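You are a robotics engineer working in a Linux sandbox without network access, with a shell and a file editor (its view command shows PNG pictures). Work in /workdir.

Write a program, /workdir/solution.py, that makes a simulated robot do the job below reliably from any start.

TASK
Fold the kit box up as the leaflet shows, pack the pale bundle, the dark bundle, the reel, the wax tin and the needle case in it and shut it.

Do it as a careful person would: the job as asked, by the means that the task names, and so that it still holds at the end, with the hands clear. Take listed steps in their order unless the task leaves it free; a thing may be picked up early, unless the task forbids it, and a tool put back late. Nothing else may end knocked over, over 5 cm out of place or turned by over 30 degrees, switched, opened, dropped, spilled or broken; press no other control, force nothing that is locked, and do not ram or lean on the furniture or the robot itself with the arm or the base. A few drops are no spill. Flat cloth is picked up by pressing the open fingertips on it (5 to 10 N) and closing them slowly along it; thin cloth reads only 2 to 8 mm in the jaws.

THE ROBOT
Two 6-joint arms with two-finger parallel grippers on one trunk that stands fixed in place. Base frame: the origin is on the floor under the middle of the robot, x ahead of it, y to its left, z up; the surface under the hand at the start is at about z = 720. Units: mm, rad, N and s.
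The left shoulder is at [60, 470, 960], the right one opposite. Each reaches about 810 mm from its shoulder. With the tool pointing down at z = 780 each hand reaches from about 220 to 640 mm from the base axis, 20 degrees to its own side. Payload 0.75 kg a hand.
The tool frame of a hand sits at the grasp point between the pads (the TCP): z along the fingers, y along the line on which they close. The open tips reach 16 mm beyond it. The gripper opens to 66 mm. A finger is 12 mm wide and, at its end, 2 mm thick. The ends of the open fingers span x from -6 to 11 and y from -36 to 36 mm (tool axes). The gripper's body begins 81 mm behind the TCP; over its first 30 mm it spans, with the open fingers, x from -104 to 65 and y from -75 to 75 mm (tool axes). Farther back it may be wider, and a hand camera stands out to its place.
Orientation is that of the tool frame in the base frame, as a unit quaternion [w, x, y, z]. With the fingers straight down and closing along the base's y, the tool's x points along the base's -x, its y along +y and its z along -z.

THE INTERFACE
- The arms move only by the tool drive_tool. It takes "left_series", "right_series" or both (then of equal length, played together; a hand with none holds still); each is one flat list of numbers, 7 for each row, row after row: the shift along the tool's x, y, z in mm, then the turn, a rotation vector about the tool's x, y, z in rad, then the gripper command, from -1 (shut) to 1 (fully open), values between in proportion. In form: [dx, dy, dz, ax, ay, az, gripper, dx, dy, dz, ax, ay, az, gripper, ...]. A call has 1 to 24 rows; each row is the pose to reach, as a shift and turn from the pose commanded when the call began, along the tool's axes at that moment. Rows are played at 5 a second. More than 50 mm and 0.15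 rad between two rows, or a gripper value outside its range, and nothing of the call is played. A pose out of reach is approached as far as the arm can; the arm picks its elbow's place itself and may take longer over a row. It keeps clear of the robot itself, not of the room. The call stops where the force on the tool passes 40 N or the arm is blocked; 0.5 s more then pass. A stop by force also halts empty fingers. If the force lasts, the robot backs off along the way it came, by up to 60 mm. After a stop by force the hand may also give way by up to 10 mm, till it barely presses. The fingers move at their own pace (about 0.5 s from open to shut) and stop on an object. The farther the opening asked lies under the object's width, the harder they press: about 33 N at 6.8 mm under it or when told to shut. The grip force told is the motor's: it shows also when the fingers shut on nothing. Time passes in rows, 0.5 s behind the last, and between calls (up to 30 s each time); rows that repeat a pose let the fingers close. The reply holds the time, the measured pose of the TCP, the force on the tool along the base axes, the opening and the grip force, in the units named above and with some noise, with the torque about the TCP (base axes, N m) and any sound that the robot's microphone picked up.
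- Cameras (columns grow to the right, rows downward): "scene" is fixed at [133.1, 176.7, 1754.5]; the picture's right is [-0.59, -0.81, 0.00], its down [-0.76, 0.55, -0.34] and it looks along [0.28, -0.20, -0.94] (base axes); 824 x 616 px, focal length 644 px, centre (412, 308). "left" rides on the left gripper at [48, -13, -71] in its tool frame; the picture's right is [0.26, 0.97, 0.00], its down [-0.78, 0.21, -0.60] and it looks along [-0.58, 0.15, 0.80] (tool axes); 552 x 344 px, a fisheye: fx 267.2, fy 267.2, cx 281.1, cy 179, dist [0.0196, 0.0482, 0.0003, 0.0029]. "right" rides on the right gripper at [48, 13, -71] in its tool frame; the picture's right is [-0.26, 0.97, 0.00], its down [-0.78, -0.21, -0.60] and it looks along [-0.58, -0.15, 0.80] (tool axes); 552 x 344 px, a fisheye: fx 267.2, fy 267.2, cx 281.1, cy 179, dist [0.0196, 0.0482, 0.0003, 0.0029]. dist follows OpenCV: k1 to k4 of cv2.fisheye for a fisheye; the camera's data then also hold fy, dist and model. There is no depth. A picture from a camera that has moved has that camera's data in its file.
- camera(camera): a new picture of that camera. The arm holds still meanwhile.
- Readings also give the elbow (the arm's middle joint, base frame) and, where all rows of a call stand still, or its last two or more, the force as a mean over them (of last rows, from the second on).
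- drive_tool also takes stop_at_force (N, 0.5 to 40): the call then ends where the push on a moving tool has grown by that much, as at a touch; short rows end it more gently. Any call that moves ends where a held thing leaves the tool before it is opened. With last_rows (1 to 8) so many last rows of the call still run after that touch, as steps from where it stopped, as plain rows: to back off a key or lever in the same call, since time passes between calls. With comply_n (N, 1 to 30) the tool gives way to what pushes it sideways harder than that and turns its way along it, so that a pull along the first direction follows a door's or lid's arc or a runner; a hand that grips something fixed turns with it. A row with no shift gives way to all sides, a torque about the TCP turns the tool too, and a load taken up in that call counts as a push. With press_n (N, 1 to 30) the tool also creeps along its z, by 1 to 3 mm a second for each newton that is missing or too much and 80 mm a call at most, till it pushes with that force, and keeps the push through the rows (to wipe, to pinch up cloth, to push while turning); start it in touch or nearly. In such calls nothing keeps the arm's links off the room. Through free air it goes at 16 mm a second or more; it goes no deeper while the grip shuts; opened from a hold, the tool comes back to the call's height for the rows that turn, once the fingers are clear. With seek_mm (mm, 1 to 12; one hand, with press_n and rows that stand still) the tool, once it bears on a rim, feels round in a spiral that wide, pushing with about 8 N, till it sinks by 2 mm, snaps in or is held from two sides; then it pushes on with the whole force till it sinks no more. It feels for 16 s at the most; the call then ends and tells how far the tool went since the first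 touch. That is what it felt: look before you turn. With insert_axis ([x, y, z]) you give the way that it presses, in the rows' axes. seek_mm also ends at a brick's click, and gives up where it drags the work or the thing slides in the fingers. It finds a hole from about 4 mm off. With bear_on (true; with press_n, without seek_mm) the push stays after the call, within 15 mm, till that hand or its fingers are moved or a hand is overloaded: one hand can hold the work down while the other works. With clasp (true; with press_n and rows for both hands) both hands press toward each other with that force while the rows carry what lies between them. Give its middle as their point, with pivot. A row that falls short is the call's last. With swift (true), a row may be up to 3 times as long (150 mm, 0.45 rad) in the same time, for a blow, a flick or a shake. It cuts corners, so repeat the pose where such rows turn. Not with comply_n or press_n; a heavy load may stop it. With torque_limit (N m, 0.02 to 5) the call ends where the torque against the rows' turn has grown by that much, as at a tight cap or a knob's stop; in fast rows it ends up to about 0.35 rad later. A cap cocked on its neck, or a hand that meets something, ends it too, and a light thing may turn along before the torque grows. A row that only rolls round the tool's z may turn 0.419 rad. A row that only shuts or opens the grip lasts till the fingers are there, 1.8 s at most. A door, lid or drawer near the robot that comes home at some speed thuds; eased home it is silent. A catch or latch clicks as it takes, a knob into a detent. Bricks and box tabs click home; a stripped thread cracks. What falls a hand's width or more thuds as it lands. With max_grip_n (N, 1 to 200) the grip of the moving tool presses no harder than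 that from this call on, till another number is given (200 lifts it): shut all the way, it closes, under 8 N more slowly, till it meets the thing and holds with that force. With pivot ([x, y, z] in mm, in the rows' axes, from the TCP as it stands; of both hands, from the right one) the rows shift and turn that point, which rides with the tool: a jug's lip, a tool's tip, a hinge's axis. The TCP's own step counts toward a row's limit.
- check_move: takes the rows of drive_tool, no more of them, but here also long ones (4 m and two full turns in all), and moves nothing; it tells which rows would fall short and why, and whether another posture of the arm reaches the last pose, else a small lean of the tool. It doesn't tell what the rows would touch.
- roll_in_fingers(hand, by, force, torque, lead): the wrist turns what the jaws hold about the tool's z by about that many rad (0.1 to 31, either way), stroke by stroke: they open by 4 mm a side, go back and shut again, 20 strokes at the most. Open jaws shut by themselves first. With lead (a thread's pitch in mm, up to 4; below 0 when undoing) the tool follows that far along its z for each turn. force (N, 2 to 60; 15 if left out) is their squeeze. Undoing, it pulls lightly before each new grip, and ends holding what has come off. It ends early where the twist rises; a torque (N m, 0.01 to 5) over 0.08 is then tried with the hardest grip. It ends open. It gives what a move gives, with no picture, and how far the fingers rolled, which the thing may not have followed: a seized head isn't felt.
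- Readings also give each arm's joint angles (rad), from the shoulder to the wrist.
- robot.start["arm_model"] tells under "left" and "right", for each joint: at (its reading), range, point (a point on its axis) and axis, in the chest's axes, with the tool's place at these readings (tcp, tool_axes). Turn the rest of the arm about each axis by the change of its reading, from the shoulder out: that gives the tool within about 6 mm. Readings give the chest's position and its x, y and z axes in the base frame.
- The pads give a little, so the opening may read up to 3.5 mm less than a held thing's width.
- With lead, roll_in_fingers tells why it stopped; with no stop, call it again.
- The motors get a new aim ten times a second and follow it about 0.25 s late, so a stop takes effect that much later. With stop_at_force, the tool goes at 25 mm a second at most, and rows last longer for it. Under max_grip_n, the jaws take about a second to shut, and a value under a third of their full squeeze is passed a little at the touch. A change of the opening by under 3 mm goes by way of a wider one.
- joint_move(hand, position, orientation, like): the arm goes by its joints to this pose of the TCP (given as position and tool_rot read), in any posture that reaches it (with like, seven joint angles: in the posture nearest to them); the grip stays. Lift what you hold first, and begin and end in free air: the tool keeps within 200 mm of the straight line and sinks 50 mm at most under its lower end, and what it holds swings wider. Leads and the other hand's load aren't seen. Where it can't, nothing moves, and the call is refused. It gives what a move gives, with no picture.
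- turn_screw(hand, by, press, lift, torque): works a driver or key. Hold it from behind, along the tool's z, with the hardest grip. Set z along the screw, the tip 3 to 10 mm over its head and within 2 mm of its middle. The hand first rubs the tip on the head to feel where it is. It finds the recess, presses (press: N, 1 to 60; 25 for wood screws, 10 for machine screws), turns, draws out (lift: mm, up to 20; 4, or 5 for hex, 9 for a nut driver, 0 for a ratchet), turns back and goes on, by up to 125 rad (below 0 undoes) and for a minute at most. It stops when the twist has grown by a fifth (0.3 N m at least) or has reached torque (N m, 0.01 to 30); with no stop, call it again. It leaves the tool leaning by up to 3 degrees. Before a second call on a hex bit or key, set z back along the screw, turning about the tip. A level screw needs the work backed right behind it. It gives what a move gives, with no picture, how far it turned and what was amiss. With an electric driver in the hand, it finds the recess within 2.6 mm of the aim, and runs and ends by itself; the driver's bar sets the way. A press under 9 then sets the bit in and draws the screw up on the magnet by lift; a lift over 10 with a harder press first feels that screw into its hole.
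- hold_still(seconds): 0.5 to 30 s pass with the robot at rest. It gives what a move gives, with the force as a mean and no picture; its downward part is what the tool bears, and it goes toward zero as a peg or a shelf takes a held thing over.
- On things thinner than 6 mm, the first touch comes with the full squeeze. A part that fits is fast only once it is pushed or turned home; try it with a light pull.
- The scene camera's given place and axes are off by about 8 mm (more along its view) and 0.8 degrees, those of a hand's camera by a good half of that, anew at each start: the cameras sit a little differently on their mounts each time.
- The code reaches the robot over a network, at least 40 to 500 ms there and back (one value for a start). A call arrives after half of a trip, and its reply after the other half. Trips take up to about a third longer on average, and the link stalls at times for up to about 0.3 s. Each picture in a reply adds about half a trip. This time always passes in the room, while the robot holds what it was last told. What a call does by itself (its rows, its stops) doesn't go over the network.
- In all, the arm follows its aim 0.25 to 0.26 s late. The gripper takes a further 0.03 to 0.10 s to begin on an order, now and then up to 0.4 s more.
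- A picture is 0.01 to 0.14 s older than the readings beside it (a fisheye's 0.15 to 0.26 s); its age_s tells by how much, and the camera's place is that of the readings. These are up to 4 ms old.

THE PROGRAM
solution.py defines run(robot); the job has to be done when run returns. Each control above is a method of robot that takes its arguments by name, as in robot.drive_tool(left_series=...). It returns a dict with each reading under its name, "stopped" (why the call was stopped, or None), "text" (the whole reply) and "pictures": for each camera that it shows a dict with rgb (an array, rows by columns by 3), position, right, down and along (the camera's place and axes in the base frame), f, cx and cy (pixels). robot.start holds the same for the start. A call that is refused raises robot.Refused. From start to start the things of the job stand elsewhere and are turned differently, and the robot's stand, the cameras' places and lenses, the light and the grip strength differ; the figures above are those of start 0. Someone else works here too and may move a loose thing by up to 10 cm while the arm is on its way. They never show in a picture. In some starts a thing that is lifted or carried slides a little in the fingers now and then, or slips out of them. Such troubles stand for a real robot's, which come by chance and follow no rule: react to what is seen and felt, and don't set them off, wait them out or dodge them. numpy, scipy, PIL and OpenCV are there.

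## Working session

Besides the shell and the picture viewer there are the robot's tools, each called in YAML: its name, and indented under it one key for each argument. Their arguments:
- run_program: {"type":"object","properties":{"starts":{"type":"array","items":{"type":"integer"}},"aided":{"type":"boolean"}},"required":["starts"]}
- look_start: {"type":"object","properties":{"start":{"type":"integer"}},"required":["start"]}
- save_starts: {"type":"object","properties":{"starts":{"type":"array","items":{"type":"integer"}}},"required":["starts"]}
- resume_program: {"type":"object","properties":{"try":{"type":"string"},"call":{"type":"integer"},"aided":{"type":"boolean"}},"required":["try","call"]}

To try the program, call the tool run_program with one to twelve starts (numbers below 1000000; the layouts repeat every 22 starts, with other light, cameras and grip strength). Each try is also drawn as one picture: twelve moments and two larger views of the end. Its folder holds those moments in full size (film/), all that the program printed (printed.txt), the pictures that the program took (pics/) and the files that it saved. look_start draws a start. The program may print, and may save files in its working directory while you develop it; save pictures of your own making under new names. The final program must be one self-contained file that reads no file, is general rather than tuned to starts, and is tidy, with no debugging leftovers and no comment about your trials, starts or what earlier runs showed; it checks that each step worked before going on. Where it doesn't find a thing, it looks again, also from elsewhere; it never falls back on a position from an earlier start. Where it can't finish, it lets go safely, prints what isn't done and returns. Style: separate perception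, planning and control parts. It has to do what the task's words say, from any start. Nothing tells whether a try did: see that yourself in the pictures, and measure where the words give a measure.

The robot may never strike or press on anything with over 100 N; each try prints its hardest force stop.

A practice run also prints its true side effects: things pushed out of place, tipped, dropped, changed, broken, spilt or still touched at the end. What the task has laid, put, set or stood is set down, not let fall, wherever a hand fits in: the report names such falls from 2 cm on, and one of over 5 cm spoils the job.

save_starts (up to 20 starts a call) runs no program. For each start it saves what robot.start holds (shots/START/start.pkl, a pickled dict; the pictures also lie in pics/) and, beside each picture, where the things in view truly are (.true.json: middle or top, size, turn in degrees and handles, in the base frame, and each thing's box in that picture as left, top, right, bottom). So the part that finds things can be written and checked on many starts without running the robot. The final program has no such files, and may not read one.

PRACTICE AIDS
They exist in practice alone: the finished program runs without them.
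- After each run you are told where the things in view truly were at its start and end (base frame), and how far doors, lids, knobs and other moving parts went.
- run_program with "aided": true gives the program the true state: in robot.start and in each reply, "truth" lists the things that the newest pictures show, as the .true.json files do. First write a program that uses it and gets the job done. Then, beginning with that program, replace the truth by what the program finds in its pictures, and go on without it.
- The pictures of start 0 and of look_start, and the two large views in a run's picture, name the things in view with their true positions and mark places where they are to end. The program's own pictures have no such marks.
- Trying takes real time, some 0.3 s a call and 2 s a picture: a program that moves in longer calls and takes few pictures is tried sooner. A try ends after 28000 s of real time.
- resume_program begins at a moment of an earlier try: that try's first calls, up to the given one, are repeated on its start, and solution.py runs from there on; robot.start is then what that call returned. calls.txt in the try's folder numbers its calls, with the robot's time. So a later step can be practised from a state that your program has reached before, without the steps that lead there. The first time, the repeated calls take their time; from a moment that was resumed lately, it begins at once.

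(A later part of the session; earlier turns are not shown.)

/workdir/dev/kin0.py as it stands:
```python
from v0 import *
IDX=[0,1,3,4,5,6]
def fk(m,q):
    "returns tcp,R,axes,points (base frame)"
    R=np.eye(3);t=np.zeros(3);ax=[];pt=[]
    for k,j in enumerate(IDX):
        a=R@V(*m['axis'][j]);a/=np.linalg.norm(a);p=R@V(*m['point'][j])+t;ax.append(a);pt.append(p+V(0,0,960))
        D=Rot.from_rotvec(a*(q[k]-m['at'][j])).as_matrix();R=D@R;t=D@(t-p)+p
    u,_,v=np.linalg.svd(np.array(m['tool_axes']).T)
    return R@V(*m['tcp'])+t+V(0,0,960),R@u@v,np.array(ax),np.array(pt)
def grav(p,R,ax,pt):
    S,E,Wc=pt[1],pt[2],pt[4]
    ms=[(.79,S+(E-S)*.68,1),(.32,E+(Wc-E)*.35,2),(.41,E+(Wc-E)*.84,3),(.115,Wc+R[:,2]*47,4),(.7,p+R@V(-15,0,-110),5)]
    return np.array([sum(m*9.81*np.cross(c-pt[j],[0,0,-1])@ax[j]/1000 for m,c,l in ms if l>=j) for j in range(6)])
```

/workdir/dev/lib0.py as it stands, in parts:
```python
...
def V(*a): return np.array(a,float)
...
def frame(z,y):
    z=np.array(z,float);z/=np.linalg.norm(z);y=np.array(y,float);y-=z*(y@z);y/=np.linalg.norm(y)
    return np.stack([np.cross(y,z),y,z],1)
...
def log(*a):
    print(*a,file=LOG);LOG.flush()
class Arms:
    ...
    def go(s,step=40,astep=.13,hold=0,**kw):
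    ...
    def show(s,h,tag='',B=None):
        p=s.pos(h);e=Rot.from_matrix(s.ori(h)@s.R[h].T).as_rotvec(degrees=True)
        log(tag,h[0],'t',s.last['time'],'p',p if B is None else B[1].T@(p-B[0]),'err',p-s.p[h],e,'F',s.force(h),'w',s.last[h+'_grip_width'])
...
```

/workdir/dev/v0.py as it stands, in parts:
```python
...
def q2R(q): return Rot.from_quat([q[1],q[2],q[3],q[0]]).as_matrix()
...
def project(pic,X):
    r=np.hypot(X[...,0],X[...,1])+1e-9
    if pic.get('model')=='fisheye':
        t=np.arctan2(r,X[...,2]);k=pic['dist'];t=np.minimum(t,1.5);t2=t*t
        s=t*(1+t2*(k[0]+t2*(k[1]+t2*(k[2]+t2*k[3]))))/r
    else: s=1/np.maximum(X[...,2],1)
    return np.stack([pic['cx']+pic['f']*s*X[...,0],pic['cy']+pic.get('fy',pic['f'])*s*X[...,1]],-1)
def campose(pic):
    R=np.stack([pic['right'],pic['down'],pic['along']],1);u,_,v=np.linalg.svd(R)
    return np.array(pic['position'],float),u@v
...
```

```bash
cd /workdir && cat > dev/e4.py <<'E'
def run(robot):
    A=Arms(robot);rng=np.random.default_rng(1);rec=[]
    def quat(R):
        q=Rot.from_matrix(R).as_quat();return [float(q[3]),float(q[0]),float(q[1]),float(q[2])]
    def note(tag): rec.append(dict(tag=tag,p=dict(A.p),R=dict(A.R),last={k:v for k,v in A.last.items() if k not in('truth','pictures')}))
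    S={'left':1,'right':-1}
    for cen,z,y in[((400,200,830),(0,0,-1),(0,1,0)),((500,170,800),(0,.4,-1),(1,0,0)),((330,180,800),(.3,.3,-1),(1,1,0))]:
        P={h:V(cen[0],cen[1]*S[h],cen[2]) for h in H};R={h:frame((z[0],-z[1]*S[h],z[2]),(y[0]*S[h],y[1],0)) for h in H}
        for h in H:
            A.last=robot.joint_move(hand=h,position=[float(v) for v in P[h]],orientation=quat(R[h]));A.p[h]=P[h];A.R[h]=R[h];log(A.last['text'][-400:] if cen[0]==400 else '')
            A.show(h,'jm')
        note('jm')
        for amp,n in[(30,10),(10,12),(4,8)]:
            for i in range(n):
                d=rng.uniform(-amp,amp,3);a=Rot.from_rotvec(rng.uniform(-amp,amp,3)*.2,degrees=True).as_matrix()
                A.go(step=20,hold=1,**{h:(P[h]+d*[1,S[h],1],a@R[h],1) for h in H});note(amp)
        for i in range(3):
            A.last=robot.hold_still(seconds=3);note('still')
        for z in list(range(0,30,2))+list(range(30,-1,-2)):
            A.go(**{h:(P[h]+V(0,0,z),R[h],1) for h in H});note('ramp')
    pickle.dump(dict(rec=rec,model=robot.start['arm_model']),open('rec.pkl','wb'))
E
cat dev/lib0.py dev/e4.py > solution.py
```

```text
(no output)
```

run_program:
  starts: [15,9]

```text
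start 15: the program ran to its end; ended at 226 s after 198 calls; force stops 0; side effects: none; picture: runs/007_start15/film.png
truly, at the start (base frame, mm): kit box middle [423.0, -22.0, 721.0], turned -12.0 degrees; pale bundle middle [467.0, 399.0, 732.0], turned -169.0 degrees; kit box inside top [423.0, -20.0, 723.0], turned -12.0 degrees; dark bundle middle [532.0, 443.0, 732.0], turned -21.0 degrees; reel middle [463.0, -301.0, 732.0], turned -7.0 degrees; wax tin middle [310.0, -220.0, 730.0], turned 170.0 degrees; needle case middle [333.0, -311.0, 729.0], turned -82.0 degrees; kit box wall top middle [393.0, -160.0, 721.0], turned to -0.0 degrees (shut 90.0, open 0.0); kit box inner wall middle [388.0, -188.0, 721.0], turned to -0.0 degrees (shut 90.0, open 0.0); kit box front wall middle [399.0, -132.0, 721.0], turned to -0.0 degrees (shut 90.0, open 0.0); kit box left front ear middle [295.0, -110.0, 721.0], turned to -0.0 degrees (shut 90.0, open 0.0); kit box right front ear middle [504.0, -154.0, 721.0], turned to -0.0 degrees (shut 90.0, open 0.0); kit box left lid wing middle [374.0, 216.0, 721.0], turned to 0.0 degrees (shut 90.0, open 0.0); kit box left back ear middle [341.0, 110.0, 721.0], turned to 0.0 degrees (shut 90.0, open 0.0); kit box lid middle [468.0, 192.0, 721.0], turned to 0.0 degrees (shut 90.0, open 0.0); kit box back wall middle [446.0, 88.0, 721.0], turned to -0.0 degrees (shut 90.0, open 0.0)
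truly, at the end (base frame, mm): kit box middle [423.0, -22.0, 721.0], turned -12.0 degrees; pale bundle middle [467.0, 399.0, 732.0], turned -169.0 degrees; kit box inside top [423.0, -20.0, 723.0], turned -12.0 degrees; dark bundle middle [532.0, 443.0, 732.0], turned -21.0 degrees; reel middle [463.0, -301.0, 732.0], turned -7.0 degrees; wax tin middle [310.0, -220.0, 730.0], turned 170.0 degrees; needle case middle [333.0, -311.0, 729.0], turned -82.0 degrees; kit box inner wall middle [388.0, -188.0, 721.0], turned to -0.0 degrees (shut 90.0, open 0.0); kit box left back ear middle [341.0, 110.0, 721.0], turned to 0.0 degrees (shut 90.0, open 0.0); kit box wall top middle [393.0, -160.0, 721.0], turned to -0.0 degrees (shut 90.0, open 0.0); kit box left lid wing middle [374.0, 216.0, 721.0], turned to 0.0 degrees (shut 90.0, open 0.0); kit box left front ear middle [295.0, -110.0, 721.0], turned to -0.0 degrees (shut 90.0, open 0.0); kit box front wall middle [399.0, -132.0, 721.0], turned to -0.0 degrees (shut 90.0, open 0.0); kit box back wall middle [446.0, 88.0, 721.0], turned to -0.0 degrees (shut 90.0, open 0.0); kit box lid middle [468.0, 192.0, 721.0], turned to 0.0 degrees (shut 90.0, open 0.0); kit box left side middle [318.0, 0.0, 721.0], turned to -0.0 degrees (shut 90.0, open 0.0)
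truly, parts that move: kit box wall top turns from 90 (shut) to 0 (open) degrees: -0 at the start, -0 to -0 on the way, -0 at the end; kit box inner wall turns from 90 (shut) to 0 (open) degrees: -0 at the start, -0 to -0 on the way, -0 at the end; kit box front wall turns from 90 (shut) to 0 (open) degrees: -0 at the start, -0 to -0 on the way, -0 at the end; kit box left front ear turns from 90 (shut) to 0 (open) degrees: -0 at the start, -0 to -0 on the way, -0 at the end; kit box right front ear turns from 90 (shut) to 0 (open) degrees: -0 at the start, -0 to -0 on the way, -0 at the end; kit box left lid wing turns from 90 (shut) to 0 (open) degrees: 0 at the start, 0 to 0 on the way, 0 at the end; kit box left back ear turns from 90 (shut) to 0 (open) degrees: 0 at the start, 0 to 0 on the way, 0 at the end; kit box lid turns from 90 (shut) to 0 (open) degrees: 0 at the start, 0 to 0 on the way, 0 at the end

start 9: the program ran to its end; ended at 221 s after 198 calls; force stops 0; side effects: none; picture: runs/007_start9/film.png
truly, at the start (base frame, mm): kit box middle [353.0, -118.0, 722.0], turned -9.0 degrees; pale bundle middle [599.0, 337.0, 732.0], turned -78.0 degrees; kit box inside top [354.0, -117.0, 723.0], turned -9.0 degrees; dark bundle middle [566.0, 121.0, 732.0], turned -5.0 degrees; reel middle [579.0, -467.0, 732.0], turned 12.0 degrees; wax tin middle [577.0, -384.0, 730.0], turned -7.0 degrees; needle case middle [416.0, -492.0, 729.0], turned -44.0 degrees; gift tray middle [450.0, 485.0, 734.0], turned -90.0 degrees; kit box inner wall middle [326.0, -286.0, 722.0], turned to -0.0 degrees (shut 90.0, open 0.0); kit box wall top middle [331.0, -258.0, 722.0], turned to -0.0 degrees (shut 90.0, open 0.0); kit box front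 wall middle [335.0, -229.0, 722.0], turned to -0.0 degrees (shut 90.0, open 0.0); kit box right front ear middle [441.0, -246.0, 722.0], turned to -0.0 degrees (shut 90.0, open 0.0); kit box left front ear middle [230.0, -212.0, 722.0], turned to -0.0 degrees (shut 90.0, open 0.0); kit box right side middle [459.0, -135.0, 722.0], turned to -0.0 degrees (shut 90.0, open 0.0); kit box left side middle [247.0, -101.0, 722.0], turned to -0.0 degrees (shut 90.0, open 0.0); kit box back wall middle [371.0, -7.0, 722.0], turned to -0.0 degrees (shut 90.0, open 0.0)
truly, at the end (base frame, mm): kit box middle [353.0, -118.0, 722.0], turned -9.0 degrees; pale bundle middle [599.0, 337.0, 732.0], turned -78.0 degrees; kit box inside top [354.0, -117.0, 723.0], turned -9.0 degrees; dark bundle middle [566.0, 121.0, 732.0], turned -5.0 degrees; reel middle [579.0, -467.0, 732.0], turned 12.0 degrees; wax tin middle [577.0, -384.0, 730.0], turned -7.0 degrees; needle case middle [416.0, -492.0, 729.0], turned -44.0 degrees; kit box front wall middle [335.0, -229.0, 722.0], turned to -0.0 degrees (shut 90.0, open 0.0); kit box left lid wing middle [293.0, 117.0, 722.0], turned to -0.0 degrees (shut 90.0, open 0.0); kit box wall top middle [331.0, -258.0, 722.0], turned to -0.0 degrees (shut 90.0, open 0.0); kit box lid flap middle [405.0, 199.0, 722.0], turned to -0.0 degrees (shut 90.0, open 0.0); kit box lid middle [388.0, 98.0, 722.0], turned to 0.0 degrees (shut 90.0, open 0.0); kit box inner wall middle [326.0, -286.0, 722.0], turned to -0.0 degrees (shut 90.0, open 0.0); kit box left front ear middle [230.0, -212.0, 722.0], turned to -0.0 degrees (shut 90.0, open 0.0); kit box left side middle [247.0, -101.0, 722.0], turned to -0.0 degrees (shut 90.0, open 0.0); kit box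 right front ear middle [441.0, -246.0, 722.0], turned to -0.0 degrees (shut 90.0, open 0.0)
truly, parts that move: kit box inner wall turns from 90 (shut) to 0 (open) degrees: -0 at the start, -0 to -0 on the way, -0 at the end; kit box wall top turns from 90 (shut) to 0 (open) degrees: -0 at the start, -0 to -0 on the way, -0 at the end; kit box front wall turns from 90 (shut) to 0 (open) degrees: -0 at the start, -0 to -0 on the way, -0 at the end; kit box right front ear turns from 90 (shut) to 0 (open) degrees: -0 at the start, -0 to -0 on the way, -0 at the end; kit box left front ear turns from 90 (shut) to 0 (open) degrees: -0 at the start, -0 to -0 on the way, -0 at the end; kit box right side turns from 90 (shut) to 0 (open) degrees: -0 at the start, -0 to -0 on the way, -0 at the end; kit box left side turns from 90 (shut) to 0 (open) degrees: -0 at the start, -0 to -0 on the way, -0 at the end; kit box back wall turns from 90 (shut) to 0 (open) degrees: -0 at the start, -0 to -0 on the way, -0 at the end
```

```bash
cd /workdir/dev && head -c 900 ../runs/007_start15/log.txt; grep -h 'jm\|!!' ../runs/007_start*/log.txt; cat > srv.py <<'E'
from kin0 import *
np.set_printoptions(precision=2)
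for run in sorted(glob.glob('/workdir/runs/007_*')):
  D=pickle.load(open(run+'/rec.pkl','rb'))
  for h in('left','right'):
    E=[];DQ=[];TG=[];pl=None;PE=[]
    for r in D['rec']:
        q=np.array(r['last'][h+'_joint angles'])[IDX];p,R,ax,pt=fk(D['model'][h],q)
        p=V(*r['last'][h+'_position']);R=q2R(r['last'][h+'_tool_rot'])
        J=np.r_[np.cross(ax,p-pt).T,ax.T];e=np.linalg.solve(J,np.r_[p-r['p'][h],Rot.from_matrix(R@r['R'][h].T).as_rotvec()])
        dq=np.linalg.solve(J,np.r_[r['p'][h]-pl,Rot.from_matrix(r['R'][h]@Rl.T).as_rotvec()]) if r['tag']!='jm' else np.zeros(6)
        pl=r['p'][h];Rl=r['R'][h];E.append(np.degrees(e));DQ.append(np.degrees(dq));TG.append(str(r['tag']));PE.append(p-pl)
    E=np.array(E);DQ=np.array(DQ);TG=np.array(TG);PE=np.array(PE)
    if h=='left' and '15' in run:
        for i in list(range(1,11))+list(range(28,64,2)): print(TG[i],E[i],DQ[i],PE[i].round(1))
    for b in range(3):
        s=slice(b*65,b*65+65);e=E[s];d=DQ[s]
        print(run[-2:],h,b,'+',np.array([np.median(e[d[:,j]>(1.5 if j in(1,2) else .8),j]) for j in range(6)]),'-',np.array([np.median(e[d[:,j]<-(1.5 if j in(1,2) else .8),j]) for j in range(6)]),'ramp',e[48,1:3],e[64,1:3])
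E
python3 srv.py 2>/dev/null
```

```text
ght_position: [384.3, -159.1, 951.2]
right_tool_rot: [-0.006, -0.002, 1.0, -0.006]
right_ft_force: [-1.8, -2.3, -0.6]
right_moment: [0.08, -0.2, -0.01]
right_grip_width: 66.1
right_finger_force: 0.0
right_joint angles: [0.764, 0.358, 0.0, 1.447, 0.0, 1.354, 0.759]
right_elbow: [176.1, -358.9, 1220.1]
chest position: [0.1, -0.1, 960.0]
chest axes: [[1.0, 0.0, 0.0], [0.0, 1.0, 0.0], [0.0, 0.0, 1.0]]
jm l t 1.3 p [398.6 200.1 828.2] err [-1.4  0.1 -1.8] [0.3 0.3 0.1] F [ 2.1 -0.7  3.5] w 66.1
right_position: [399.5, -200.3, 828.4]
right_tool_rot: [-0.004, -0.001, 1.0, -0.003]
right_ft_force: [1.1, 0.8, 2.8]
right_moment: [-0.12, 0.06, 0.08]
right_grip_width: 66.1
right_finger_force: 0.0
right_joint angles: [0.672, 0.471, 0.0, 1.71, 0.002, 0.969, 0.668]
right_elbow: [208.0, -351.9, 1200.1]
chest position: [0.1, -0.1, 960.0]
chest axes: [[1.0, 0.0, 0.0], [0.0, 1.0, 0.0], [0.0, 0.0, 1.0]]
jm rjm l t 1.3 p [398.6 200.1 828.2] err [-1.4  0.1 -1.8] [0.3 0.3 0.1] F [ 2.1 -0.7  3.5] w 66.1
jm r t 2.6 p [ 399.5 -200.3  828.4] err [-0.5 -0.3 -1.6] [-0.3  0.5  0.1] F [1.1 0.8 2.8] w 66.1
jm l t 76.5 p [493.  172.9 792.2] err [-7.   2.9 -7.8] [ 0.9  1.2 -0.2] F [-8.9  3.5  3.5] w 66.1
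jm r t 78.8 p [ 493.1 -172.9  792.4] err [-6.9 -2.9 -7.6] [-0.8  0.9  0.3] F [-9.4 -5.3  2.9] w 66.1
jm l t 152.8 p [327.6 183.1 790.2] err [-2.4  3.1 -9.8] [1.3 1.3 0. ] F [ 6.7 -5.6 -5.4] w 66.1
jm r t 154.7 p [ 327.8 -183.2  789.7] err [ -2.2  -3.2 -10.3] [-1.3  1.1 -0.2] F [ 6.8  6.3 -5.8] w 66.1
   !! ["right hand out of reach, approached as far as the arm can: row 2 (row 2: the arm can't take that pose from this posture; short by 15.0 mm and 0.087 rad)"]
jm l t 2.0 p [395.4 204.4 824.9] err [-4.6  4.4 -5.1] [ 0.8  1.  -0.1] F [-6.   5.5  2.3] w 65.9
jm r t 3.5 p [ 395.3 -205.2  824.8] err [-4.7 -5.2 -5.2] [-0.8  1.   0.3] F [-6.8 -4.9  1.7] w 65.9
jm l t 75.4 p [494.4 172.  793. ] err [-5.6  2.  -7. ] [ 0.9  1.  -0.4] F [-8.6  4.   3.2] w 65.9
jm r t 77.7 p [ 493.6 -172.7  792.7] err [-6.4 -2.7 -7.3] [-1.   1.1 -0. ] F [-9.1 -4.9  2.8] w 65.9
jm l t 149.8 p [327.7 184.3 789.5] err [ -2.3   4.3 -10.5] [1.3 1.2 0. ] F [ 5.8 -4.6 -5. ] w 65.9
jm r t 151.7 p [ 328.  -183.6  789.7] err [ -2.   -3.6 -10.3] [-1.2  0.9 -0.1] F [ 5.5  6.1 -4.5] w 65.9
   !! ["right hand out of reach, approached as far as the arm can: row 2 (row 2: the arm can't take that pose from this posture; short by 15.0 mm and 0.087 rad)"]
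30 [-0.    0.12  0.24  0.52 -0.04 -0.54] [-0.27  1.21  3.59 -7.44 -2.91  3.85] [-2.4  0.1 -1.9]
30 [ 0.25  0.41  0.79 -0.2  -0.19  0.06] [-3.36  2.12 -8.36 14.05  5.35 -9.26] [-5.3  2.  -6.7]
30 [-0.25  1.81 -0.    0.66 -0.12 -0.77] [  4.33  -4.54  12.4  -12.63 -10.21  11.78] [ -3.5   2.9 -13. ]
30 [-0.05  1.74  0.75 -0.13 -0.09 -0.28] [ 1.76  0.12 -6.47  5.46  7.92  5.59] [ -6.    6.2 -15.9]
30 [-0.1   0.15  1.02  0.42  0.24 -0.15] [-5.43  3.05 -2.27 -2.62 -3.89 -3.92] [-6.7  4.2 -5.8]
30 [-0.23  0.1   1.16  0.22 -0.35 -0.74] [ 5.91  4.88 -9.4  -0.06 12.7   5.16] [-4.   4.9 -5.7]
30 [ 0.2   1.64 -0.01 -0.39  0.26  0.64] [ -3.55  -6.57  14.67  10.06 -12.49 -11.85] [ -4.3   2.8 -11.7]
30 [-0.14  0.26  0.67  0.27  0.05 -0.45] [  1.18   4.89 -13.58  -5.9   11.     3.07] [-3.6  3.3 -5. ]
30 [-0.22  1.68 -0.11  0.54  0.21 -0.57] [ 1.29 -5.27 11.68 -6.7  -6.54  6.56] [ -3.    2.6 -11.4]
30 [-0.07  0.33  0.62 -0.1   0.01  0.08] [  1.85   8.34 -16.32   5.27  14.62  -4.56] [-2.7  3.6 -5. ]
4 [ 0.11  1.19  0.03 -0.27 -0.09  0.26] [-0.84 -0.35  0.07  0.8  -0.24 -1.37] [-2.2  1.7 -9.1]
4 [-0.07  0.16  0.85 -0.18 -0.25  0.03] [ 0.21  1.49 -1.25  0.19  0.31 -0.05] [-3.4  4.  -4.7]
still [-0.05  0.22  0.71 -0.18 -0.18  0.05] [-0. -0. -0.  0.  0.  0.] [-3.1  3.6 -4.6]
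ramp [-0.21  0.86  0.49  0.4  -0.01 -0.44] [ 0.14 -0.63  0.2  -0.56 -0.16  0.82] [-3.9  3.6 -8.5]
ramp [-0.2   1.34  0.57  0.46 -0.31 -0.36] [ 0.   -0.22 -0.08 -0.    0.3   0.  ] [ -4.5   3.8 -12.4]
ramp [-0.16  1.76  0.6   0.37 -0.13 -0.15] [ 0.   -0.22 -0.08 -0.    0.3   0.  ] [ -6.    4.9 -15.6]
ramp [-0.13  1.98  0.69  0.34 -0.27 -0.22] [ 0.   -0.22 -0.08 -0.    0.3   0.  ] [ -6.5   5.1 -17.6]
ramp [-0.17  1.88  0.86  0.35 -0.35 -0.14] [ 0.   -0.22 -0.09 -0.    0.3   0.  ] [ -6.7   5.6 -17.6]
ramp [-0.15  1.99  0.71  0.37 -0.45 -0.13] [ 0.   -0.21 -0.09 -0.    0.3   0.  ] [ -5.8   4.6 -17.8]
ramp [-0.13  1.81  0.76  0.26 -0.26 -0.05] [ 0.   -0.21 -0.1  -0.    0.3   0.  ] [ -6.    5.  -16.7]
ramp [-0.18  1.87  0.77  0.44 -0.31 -0.31] [ 0.   -0.21 -0.1  -0.    0.31  0.  ] [ -6.    4.8 -17.2]
ramp [-0.16  1.55  0.84  0.36 -0.15 -0.12] [-0.    0.2   0.1   0.   -0.31 -0.  ] [ -6.2   5.  -15.1]
ramp [-0.16  1.19  0.49  0.4   0.25 -0.15] [-0.    0.2   0.1   0.   -0.31 -0.  ] [ -5.    3.9 -10.9]
ramp [-0.19  0.76  0.26  0.41  0.17 -0.19] [-0.    0.2   0.1   0.   -0.31 -0.  ] [-2.8  2.5 -6.8]
ramp [-0.11  0.31  0.13  0.31  0.08 -0.05] [-0.    0.2   0.1   0.   -0.31 -0.  ] [-1.4  1.  -2.9]
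ramp [-0.16  0.3  -0.05  0.34  0.12 -0.12] [-0.    0.21  0.1   0.   -0.31 -0.  ] [-0.4  0.6 -2. ]
ramp [-0.19  0.08  0.03  0.45  0.18 -0.21] [-0.    0.21  0.1   0.   -0.31 -0.  ] [-0.7  0.7 -0.7]
ramp [-0.21  0.13  0.05  0.45  0.11 -0.23] [-0.    0.21  0.09  0.   -0.3  -0.  ] [-0.6  0.8 -1.2]
15 left 0 + [-0.11  0.24 -0.19 -0.13 -0.1  -0.48] - [0.07 1.81 0.68 0.41 0.3  0.06] ramp [1.87 0.77] [0.12 0.19]
15 left 1 + [-0.06  0.2  -0.17 -0.35 -0.22 -0.29] - [0.02 2.06 0.91 0.1  0.34 0.31] ramp [1.93 0.8 ] [0.27 0.27]
15 left 2 + [-0.2  -1.17 -0.    0.72 -0.31 -1.9 ] - [ 0.01  0.19  0.96  1.5   0.12 -0.9 ] ramp [0.17 1.01] [-1.34  0.13]
15 right 0 + [-0.03  0.21 -0.15 -0.1  -0.29 -0.03] - [0.16 1.84 0.82 0.18 0.14 0.13] ramp [1.86 0.81] [ 0.18 -0.04]
15 right 1 + [ 0.04  0.38 -0.15 -0.42 -0.27 -0.22] - [0.09 2.15 0.83 0.06 0.17 0.18] ramp [2.29 0.67] [0.44 0.06]
15 right 2 + [ 0.12 -1.56  0.28 -1.82 -0.64  1.65] - [ 0.39 -0.2   1.28 -1.57 -0.35  1.75] ramp [-0.21  1.2 ] [-1.58  0.51]
t9 left 0 + [-0.12  0.11 -0.1  -0.3  -0.46 -0.28] - [0.11 1.85 0.97 0.21 0.16 0.17] ramp [1.73 0.82] [0.2  0.12]
t9 left 1 + [-0.2   0.2   0.01 -0.34 -0.22 -0.34] - [0.06 2.08 0.99 0.14 0.3  0.13] ramp [2.01 0.96] [0.33 0.12]
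t9 left 2 + [-0.15 -1.19 -0.07  1.97 -0.42 -3.15] - [ 0.11  0.    0.76  2.53  0.05 -2.52] ramp [0.17 0.75] [-1.31  0.03]
t9 right 0 + [-0.13  0.25 -0.02 -0.15 -0.46 -0.13] - [0.15 1.81 1.06 0.25 0.13 0.07] ramp [1.8  0.73] [ 0.25 -0.02]
t9 right 1 + [-0.05  0.48 -0.22 -0.36 -0.28 -0.17] - [ 0.11  2.17  0.94 -0.05  0.23  0.29] ramp [2.16 0.73] [0.28 0.19]
t9 right 2 + [-0.04 -1.41  0.37 -0.79 -0.47  0.17] - [ 0.39 -0.26  1.21  0.   -0.05  0.78] ramp [-0.33  1.03] [-1.48  0.27]
```

```bash
cd /workdir/dev && cat >> srv.py <<'E'
    if h=='left':
      for b in range(3):
        r=D['rec'][b*65];q=np.array(r['last'][h+'_joint angles'])[IDX]
        print('   jm',E[b*65],q,grav(*fk(D['model'][h],q)),'pos err ramp up',PE[b*65+48],'down',PE[b*65+64], 'F',D['rec'][b*65+48]['last'][h+'_ft_force'],D['rec'][b*65+64]['last'][h+'_ft_force'])
E
python3 srv.py 2>/dev/null | grep jm; sed -n 1,8p ../runs/007_start15/calls.txt
```

```text
   jm [ 0.13  0.3  -0.01 -0.06  0.2   0.28] [0.67 0.47 1.71 0.   0.96 0.68] [ 0.    6.99  3.14  0.05  0.08 -0.  ] pos err ramp up [ -6.    4.8 -17.2] down [-1.2  1.2 -1.7] F [0.5, 0.7, -6.1] [1.0, -1.3, 4.4]
   jm [ 0.1   0.35  0.89 -0.14  0.14  0.08] [ 0.48  0.72  1.44  0.44  0.88 -1.36] [ 0.    8.21  3.25 -0.25  0.05  0.  ] pos err ramp up [ -8.1   4.  -21.3] down [-2.4  2.4 -4.1] F [5.1, -4.1, -6.0] [-0.9, 0.5, 4.1]
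   jm [-0.1   1.53 -0.29  0.66  0.65 -0.71] [ 0.83  0.33  2.22 -0.07  0.23  0.1 ] [0.   5.54 2.42 0.01 0.33 0.  ] pos err ramp up [-4.6  3.5 -5. ] down [ 1.  -2.2  8.6] F [-0.6, -0.6, -7.6] [1.3, -0.7, 4.0]
   jm [-0.08  0.34  0.62  0.01  0.35 -0.09] [0.67 0.47 1.72 0.   0.97 0.67] [ 0.    6.97  3.1   0.05  0.07 -0.  ] pos err ramp up [ -6.4   4.7 -16.4] down [-1.7  1.4 -2. ] F [2.4, -1.4, -7.0] [-0.1, 0.5, 4.2]
   jm [ 0.16  0.47  0.45 -0.4   0.24  0.14] [ 0.48  0.72  1.43  0.44  0.88 -1.36] [ 0.    8.23  3.26 -0.25  0.06  0.  ] pos err ramp up [ -9.4   4.1 -22.8] down [-2.3  1.  -3.9] F [1.3, -1.1, -6.9] [1.7, -1.2, 3.7]
   jm [-0.22  1.52 -0.07  0.67  0.35 -0.93] [ 0.83  0.33  2.23 -0.08  0.22  0.11] [ 0.    5.54  2.42  0.01  0.34 -0.  ] pos err ramp up [-4.1  0.7 -3.6] down [ 0.6 -4.5  9.2] F [-0.2, 0.1, -6.9] [-0.5, -1.8, 3.3]
1 1.3 s joint_move
2 2.6 s joint_move
3 3.9 s drive_tool
4 5.4 s drive_tool
5 6.8 s drive_tool
6 8.2 s drive_tool
7 9.7 s drive_tool
8 11.1 s drive_tool
```

```bash
cd /workdir/dev && cat > fing2.py <<'E'
from v0 import *
from scipy.optimize import least_squares
np.set_printoptions(precision=2)
out=pickle.load(open('/workdir/tmp/cal.pkl','rb'))
data=[]
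for h in('left','right'):
    for run,D in out.items():
        rs=[r for r in D['rec'] if r['h']==h]
        L=cv2.GaussianBlur(np.percentile([r['pic']['rgb'][...,0] for r in rs],70,axis=0).astype(np.float32),(0,0),.7)
        Ms=[]
        for r in rs:
            c,R=campose(r['pic']);p=V(*r['last'][h+'_position']);Rt=q2R(r['last'][h+'_tool_rot']);Ms.append((Rt.T@(c-p),Rt.T@R))
        c=np.mean([m[0] for m in Ms],0);R=Rot.from_matrix([m[1] for m in Ms]).mean().as_matrix()
        print(h,c,R.round(4).tolist(),r['last'][h+'_grip_width'])
        data.append((L,r['pic'],c,R))
def lines(g):
    P=[];T=[];N=[]
    for s in(-1,1):
        a=V(3.5+g[0],s*33,16);b=V(3.5-g[0],s*33,16)
        segs=[(b+(a-b)*.15,b+(a-b)*.85,V(0,-s,0),6),(b+V(-g[1],0,-1)*2,b+V(-g[1],0,-1)*22,V(-1,0,0),8),(a+V(0,s*g[4],0)+V(g[2],s*g[3],-1)*2,a+V(0,s*g[4],0)+V(g[2],s*g[3],-1)*14,V(1,0,0),8)]
        for p,q,n,k in segs:
            for t in np.linspace(0,1,k): P.append(p+(q-p)*t);T.append((q-p)/np.linalg.norm(q-p));N.append(n)
    return np.array(P),np.array(T),np.array(N)
g=V(5.2,.25,.25,.3,2);X=np.zeros((6,3))
for w in(16,16,12,8,5,3,3,3):
    obs=[]
    for (L,pic,c,R),x in zip(data,X):
        P,T,N=lines(g);f=lambda P:project(pic,(P-c-x)@R);u=f(P);t=f(P+T)-u;t/=np.linalg.norm(t,axis=1)[:,None];n=np.c_[-t[:,1],t[:,0]];n*=np.sign(((f(P+N)-u)*n).sum(1))[:,None]
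        s=np.arange(-w-1,w+1.1,.25);xy=(u[:,None]+s[None,:,None]*n[:,None]).astype(np.float32);a=cv2.remap(L,xy[...,0],xy[...,1],cv2.INTER_CUBIC);G=a[:,8:]-a[:,:-8];i=G.argmax(1)
        obs.append((u+n*s[4:-4][i][:,None],n,G.max(1)>25))
    def res(v):
        gg=v[:5] if w<10 else g;P,_,_=lines(gg)
        return np.concatenate([((project(pic,(P-c-x)@R)-o)*n).sum(1)*k for (L,pic,c,R),x,(o,n,k) in zip(data,v[5:].reshape(6,3),obs)]+[(v[:5]-V(5.2,.25,.25,.3,2))*V(.1,1,1,3,.3)])
    s=least_squares(res,np.r_[g,X.ravel()],loss='soft_l1',f_scale=.5);X=s.x[5:].reshape(6,3)
    if w<10: g=s.x[:5]
    print(w,g,s.fun.std())
print(X,X.mean(0));print(s.fun[:44])
E
python3 fing2.py
```

```text
left [ 47.83 -12.72 -70.6 ] [[0.2553, -0.7762, -0.5765], [0.9669, 0.204, 0.1535], [-0.0016, -0.5966, 0.8026]] 65.9
left [ 48.02 -12.67 -70.62] [[0.2565, -0.7757, -0.5766], [0.9666, 0.206, 0.1527], [0.0003, -0.5965, 0.8026]] 66.1
left [ 48.   -12.86 -70.44] [[0.2561, -0.7755, -0.5771], [0.9666, 0.2056, 0.1527], [0.0002, -0.597, 0.8023]] 65.9
right [ 47.94  12.74 -70.92] [[-0.257, -0.7756, -0.5766], [0.9664, -0.2068, -0.1526], [-0.0009, -0.5964, 0.8027]] 65.9
right [ 47.97  12.64 -70.85] [[-0.2558, -0.7762, -0.5763], [0.9667, -0.2055, -0.1523], [-0.0002, -0.5961, 0.8029]] 66.1
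right [ 48.09  12.65 -70.81] [[-0.2557, -0.7758, -0.5768], [0.9667, -0.2051, -0.1528], [0.0003, -0.5967, 0.8025]] 65.9
16 [5.2  0.25 0.25 0.3  2.  ] 1.314919833069997
16 [5.2  0.25 0.25 0.3  2.  ] 1.1585373355915234
12 [5.2  0.25 0.25 0.3  2.  ] 1.144512622390332
8 [4.64 0.21 0.22 0.38 3.34] 0.7857752975996561
5 [4.65 0.21 0.21 0.43 3.29] 0.7315443890273244
3 [4.7  0.2  0.21 0.43 3.15] 0.7348607060335389
3 [4.69 0.21 0.21 0.42 3.16] 0.7253009440806744
3 [4.66 0.2  0.22 0.4  3.39] 0.7265407687996279
[[-0.76 -3.09 -3.09]
 [ 1.59 -3.63 -1.7 ]
 [-6.53  0.45  6.  ]
 [-2.04 -0.22  4.89]
 [ 6.35  0.27 -5.59]
 [-4.42  3.87 -2.21]] [-0.97 -0.39 -0.28]
[-0.49 -0.24 -0.24 -0.49 -0.24 -0.24  0.02  0.02  0.26  0.76  1.26  1.5   2.    2.25  0.52  0.76  0.51  0.76  0.75  1.    0.75  1.24 -0.   -0.   -0.25  0.25 -0.   -0.25  0.03  0.02  0.26  0.01 -0.
 -0.26 -0.27 -0.28 -0.79 -0.79 -0.78 -0.78 -0.78 -0.77 -0.27 -0.51]
```

```bash
cd /workdir/dev && python3 - <<'E'
s=open('fing2.py').read()
s=s.replace("b+V(-g[1],0,-1)*2,b+V(-g[1],0,-1)*22","b+V(0,s*g[6],0)+V(-g[1],s*g[5],-1)*2,b+V(0,s*g[6],0)+V(-g[1],s*g[5],-1)*22")
s=s.replace("g=V(5.2,.25,.25,.3,2);","g=V(5.2,.25,.25,.3,2,0,0);").replace("v[:5]-V(5.2,.25,.25,.3,2))*V(.1,1,1,3,.3)","v[:7]-V(5.2,.25,.25,.3,2,0,0))*V(.1,1,1,3,.3,1,1)").replace("v[:5]","v[:7]").replace("v[5:]","v[7:]").replace("s.x[5:]","s.x[7:]").replace("s.x[:5]","s.x[:7]")
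s=s.replace("print(X,X.mean(0))","print(g.round(3).tolist());print(X,X.mean(0))")
open('fing2.py','w').write(s)
E
python3 fing2.py | tail -12
```

```text
3 [4.67 0.37 0.21 0.43 4.27 0.1  0.09] 0.35209845142619456
3 [4.74 0.36 0.2  0.44 4.11 0.1  0.14] 0.352172939527476
3 [4.76 0.36 0.2  0.44 3.97 0.1  0.14] 0.3641456946879973
[4.756, 0.363, 0.202, 0.442, 3.97, 0.1, 0.145]
[[-0.47 -3.32 -3.26]
 [ 1.91 -3.95 -2.07]
 [-6.3   0.2   5.88]
 [-1.72  0.06  4.58]
 [ 6.86  0.54 -6.25]
 [-4.2   4.1  -2.4 ]] [-0.65 -0.39 -0.59]
[ 0.22  0.22  0.47  0.22  0.47  0.47 -0.05 -0.04 -0.04 -0.03 -0.27  0.24  0.   -0.24  0.53  0.53  0.54  0.79  1.04  0.79  1.05  1.3  -0.48 -0.23 -0.48 -0.23 -0.23 -0.23  0.23  0.23  0.24  0.24 -0.01
 -0.    0.01  0.01 -0.45 -0.94 -0.94 -0.94 -0.69 -0.68 -0.68 -0.68]
```

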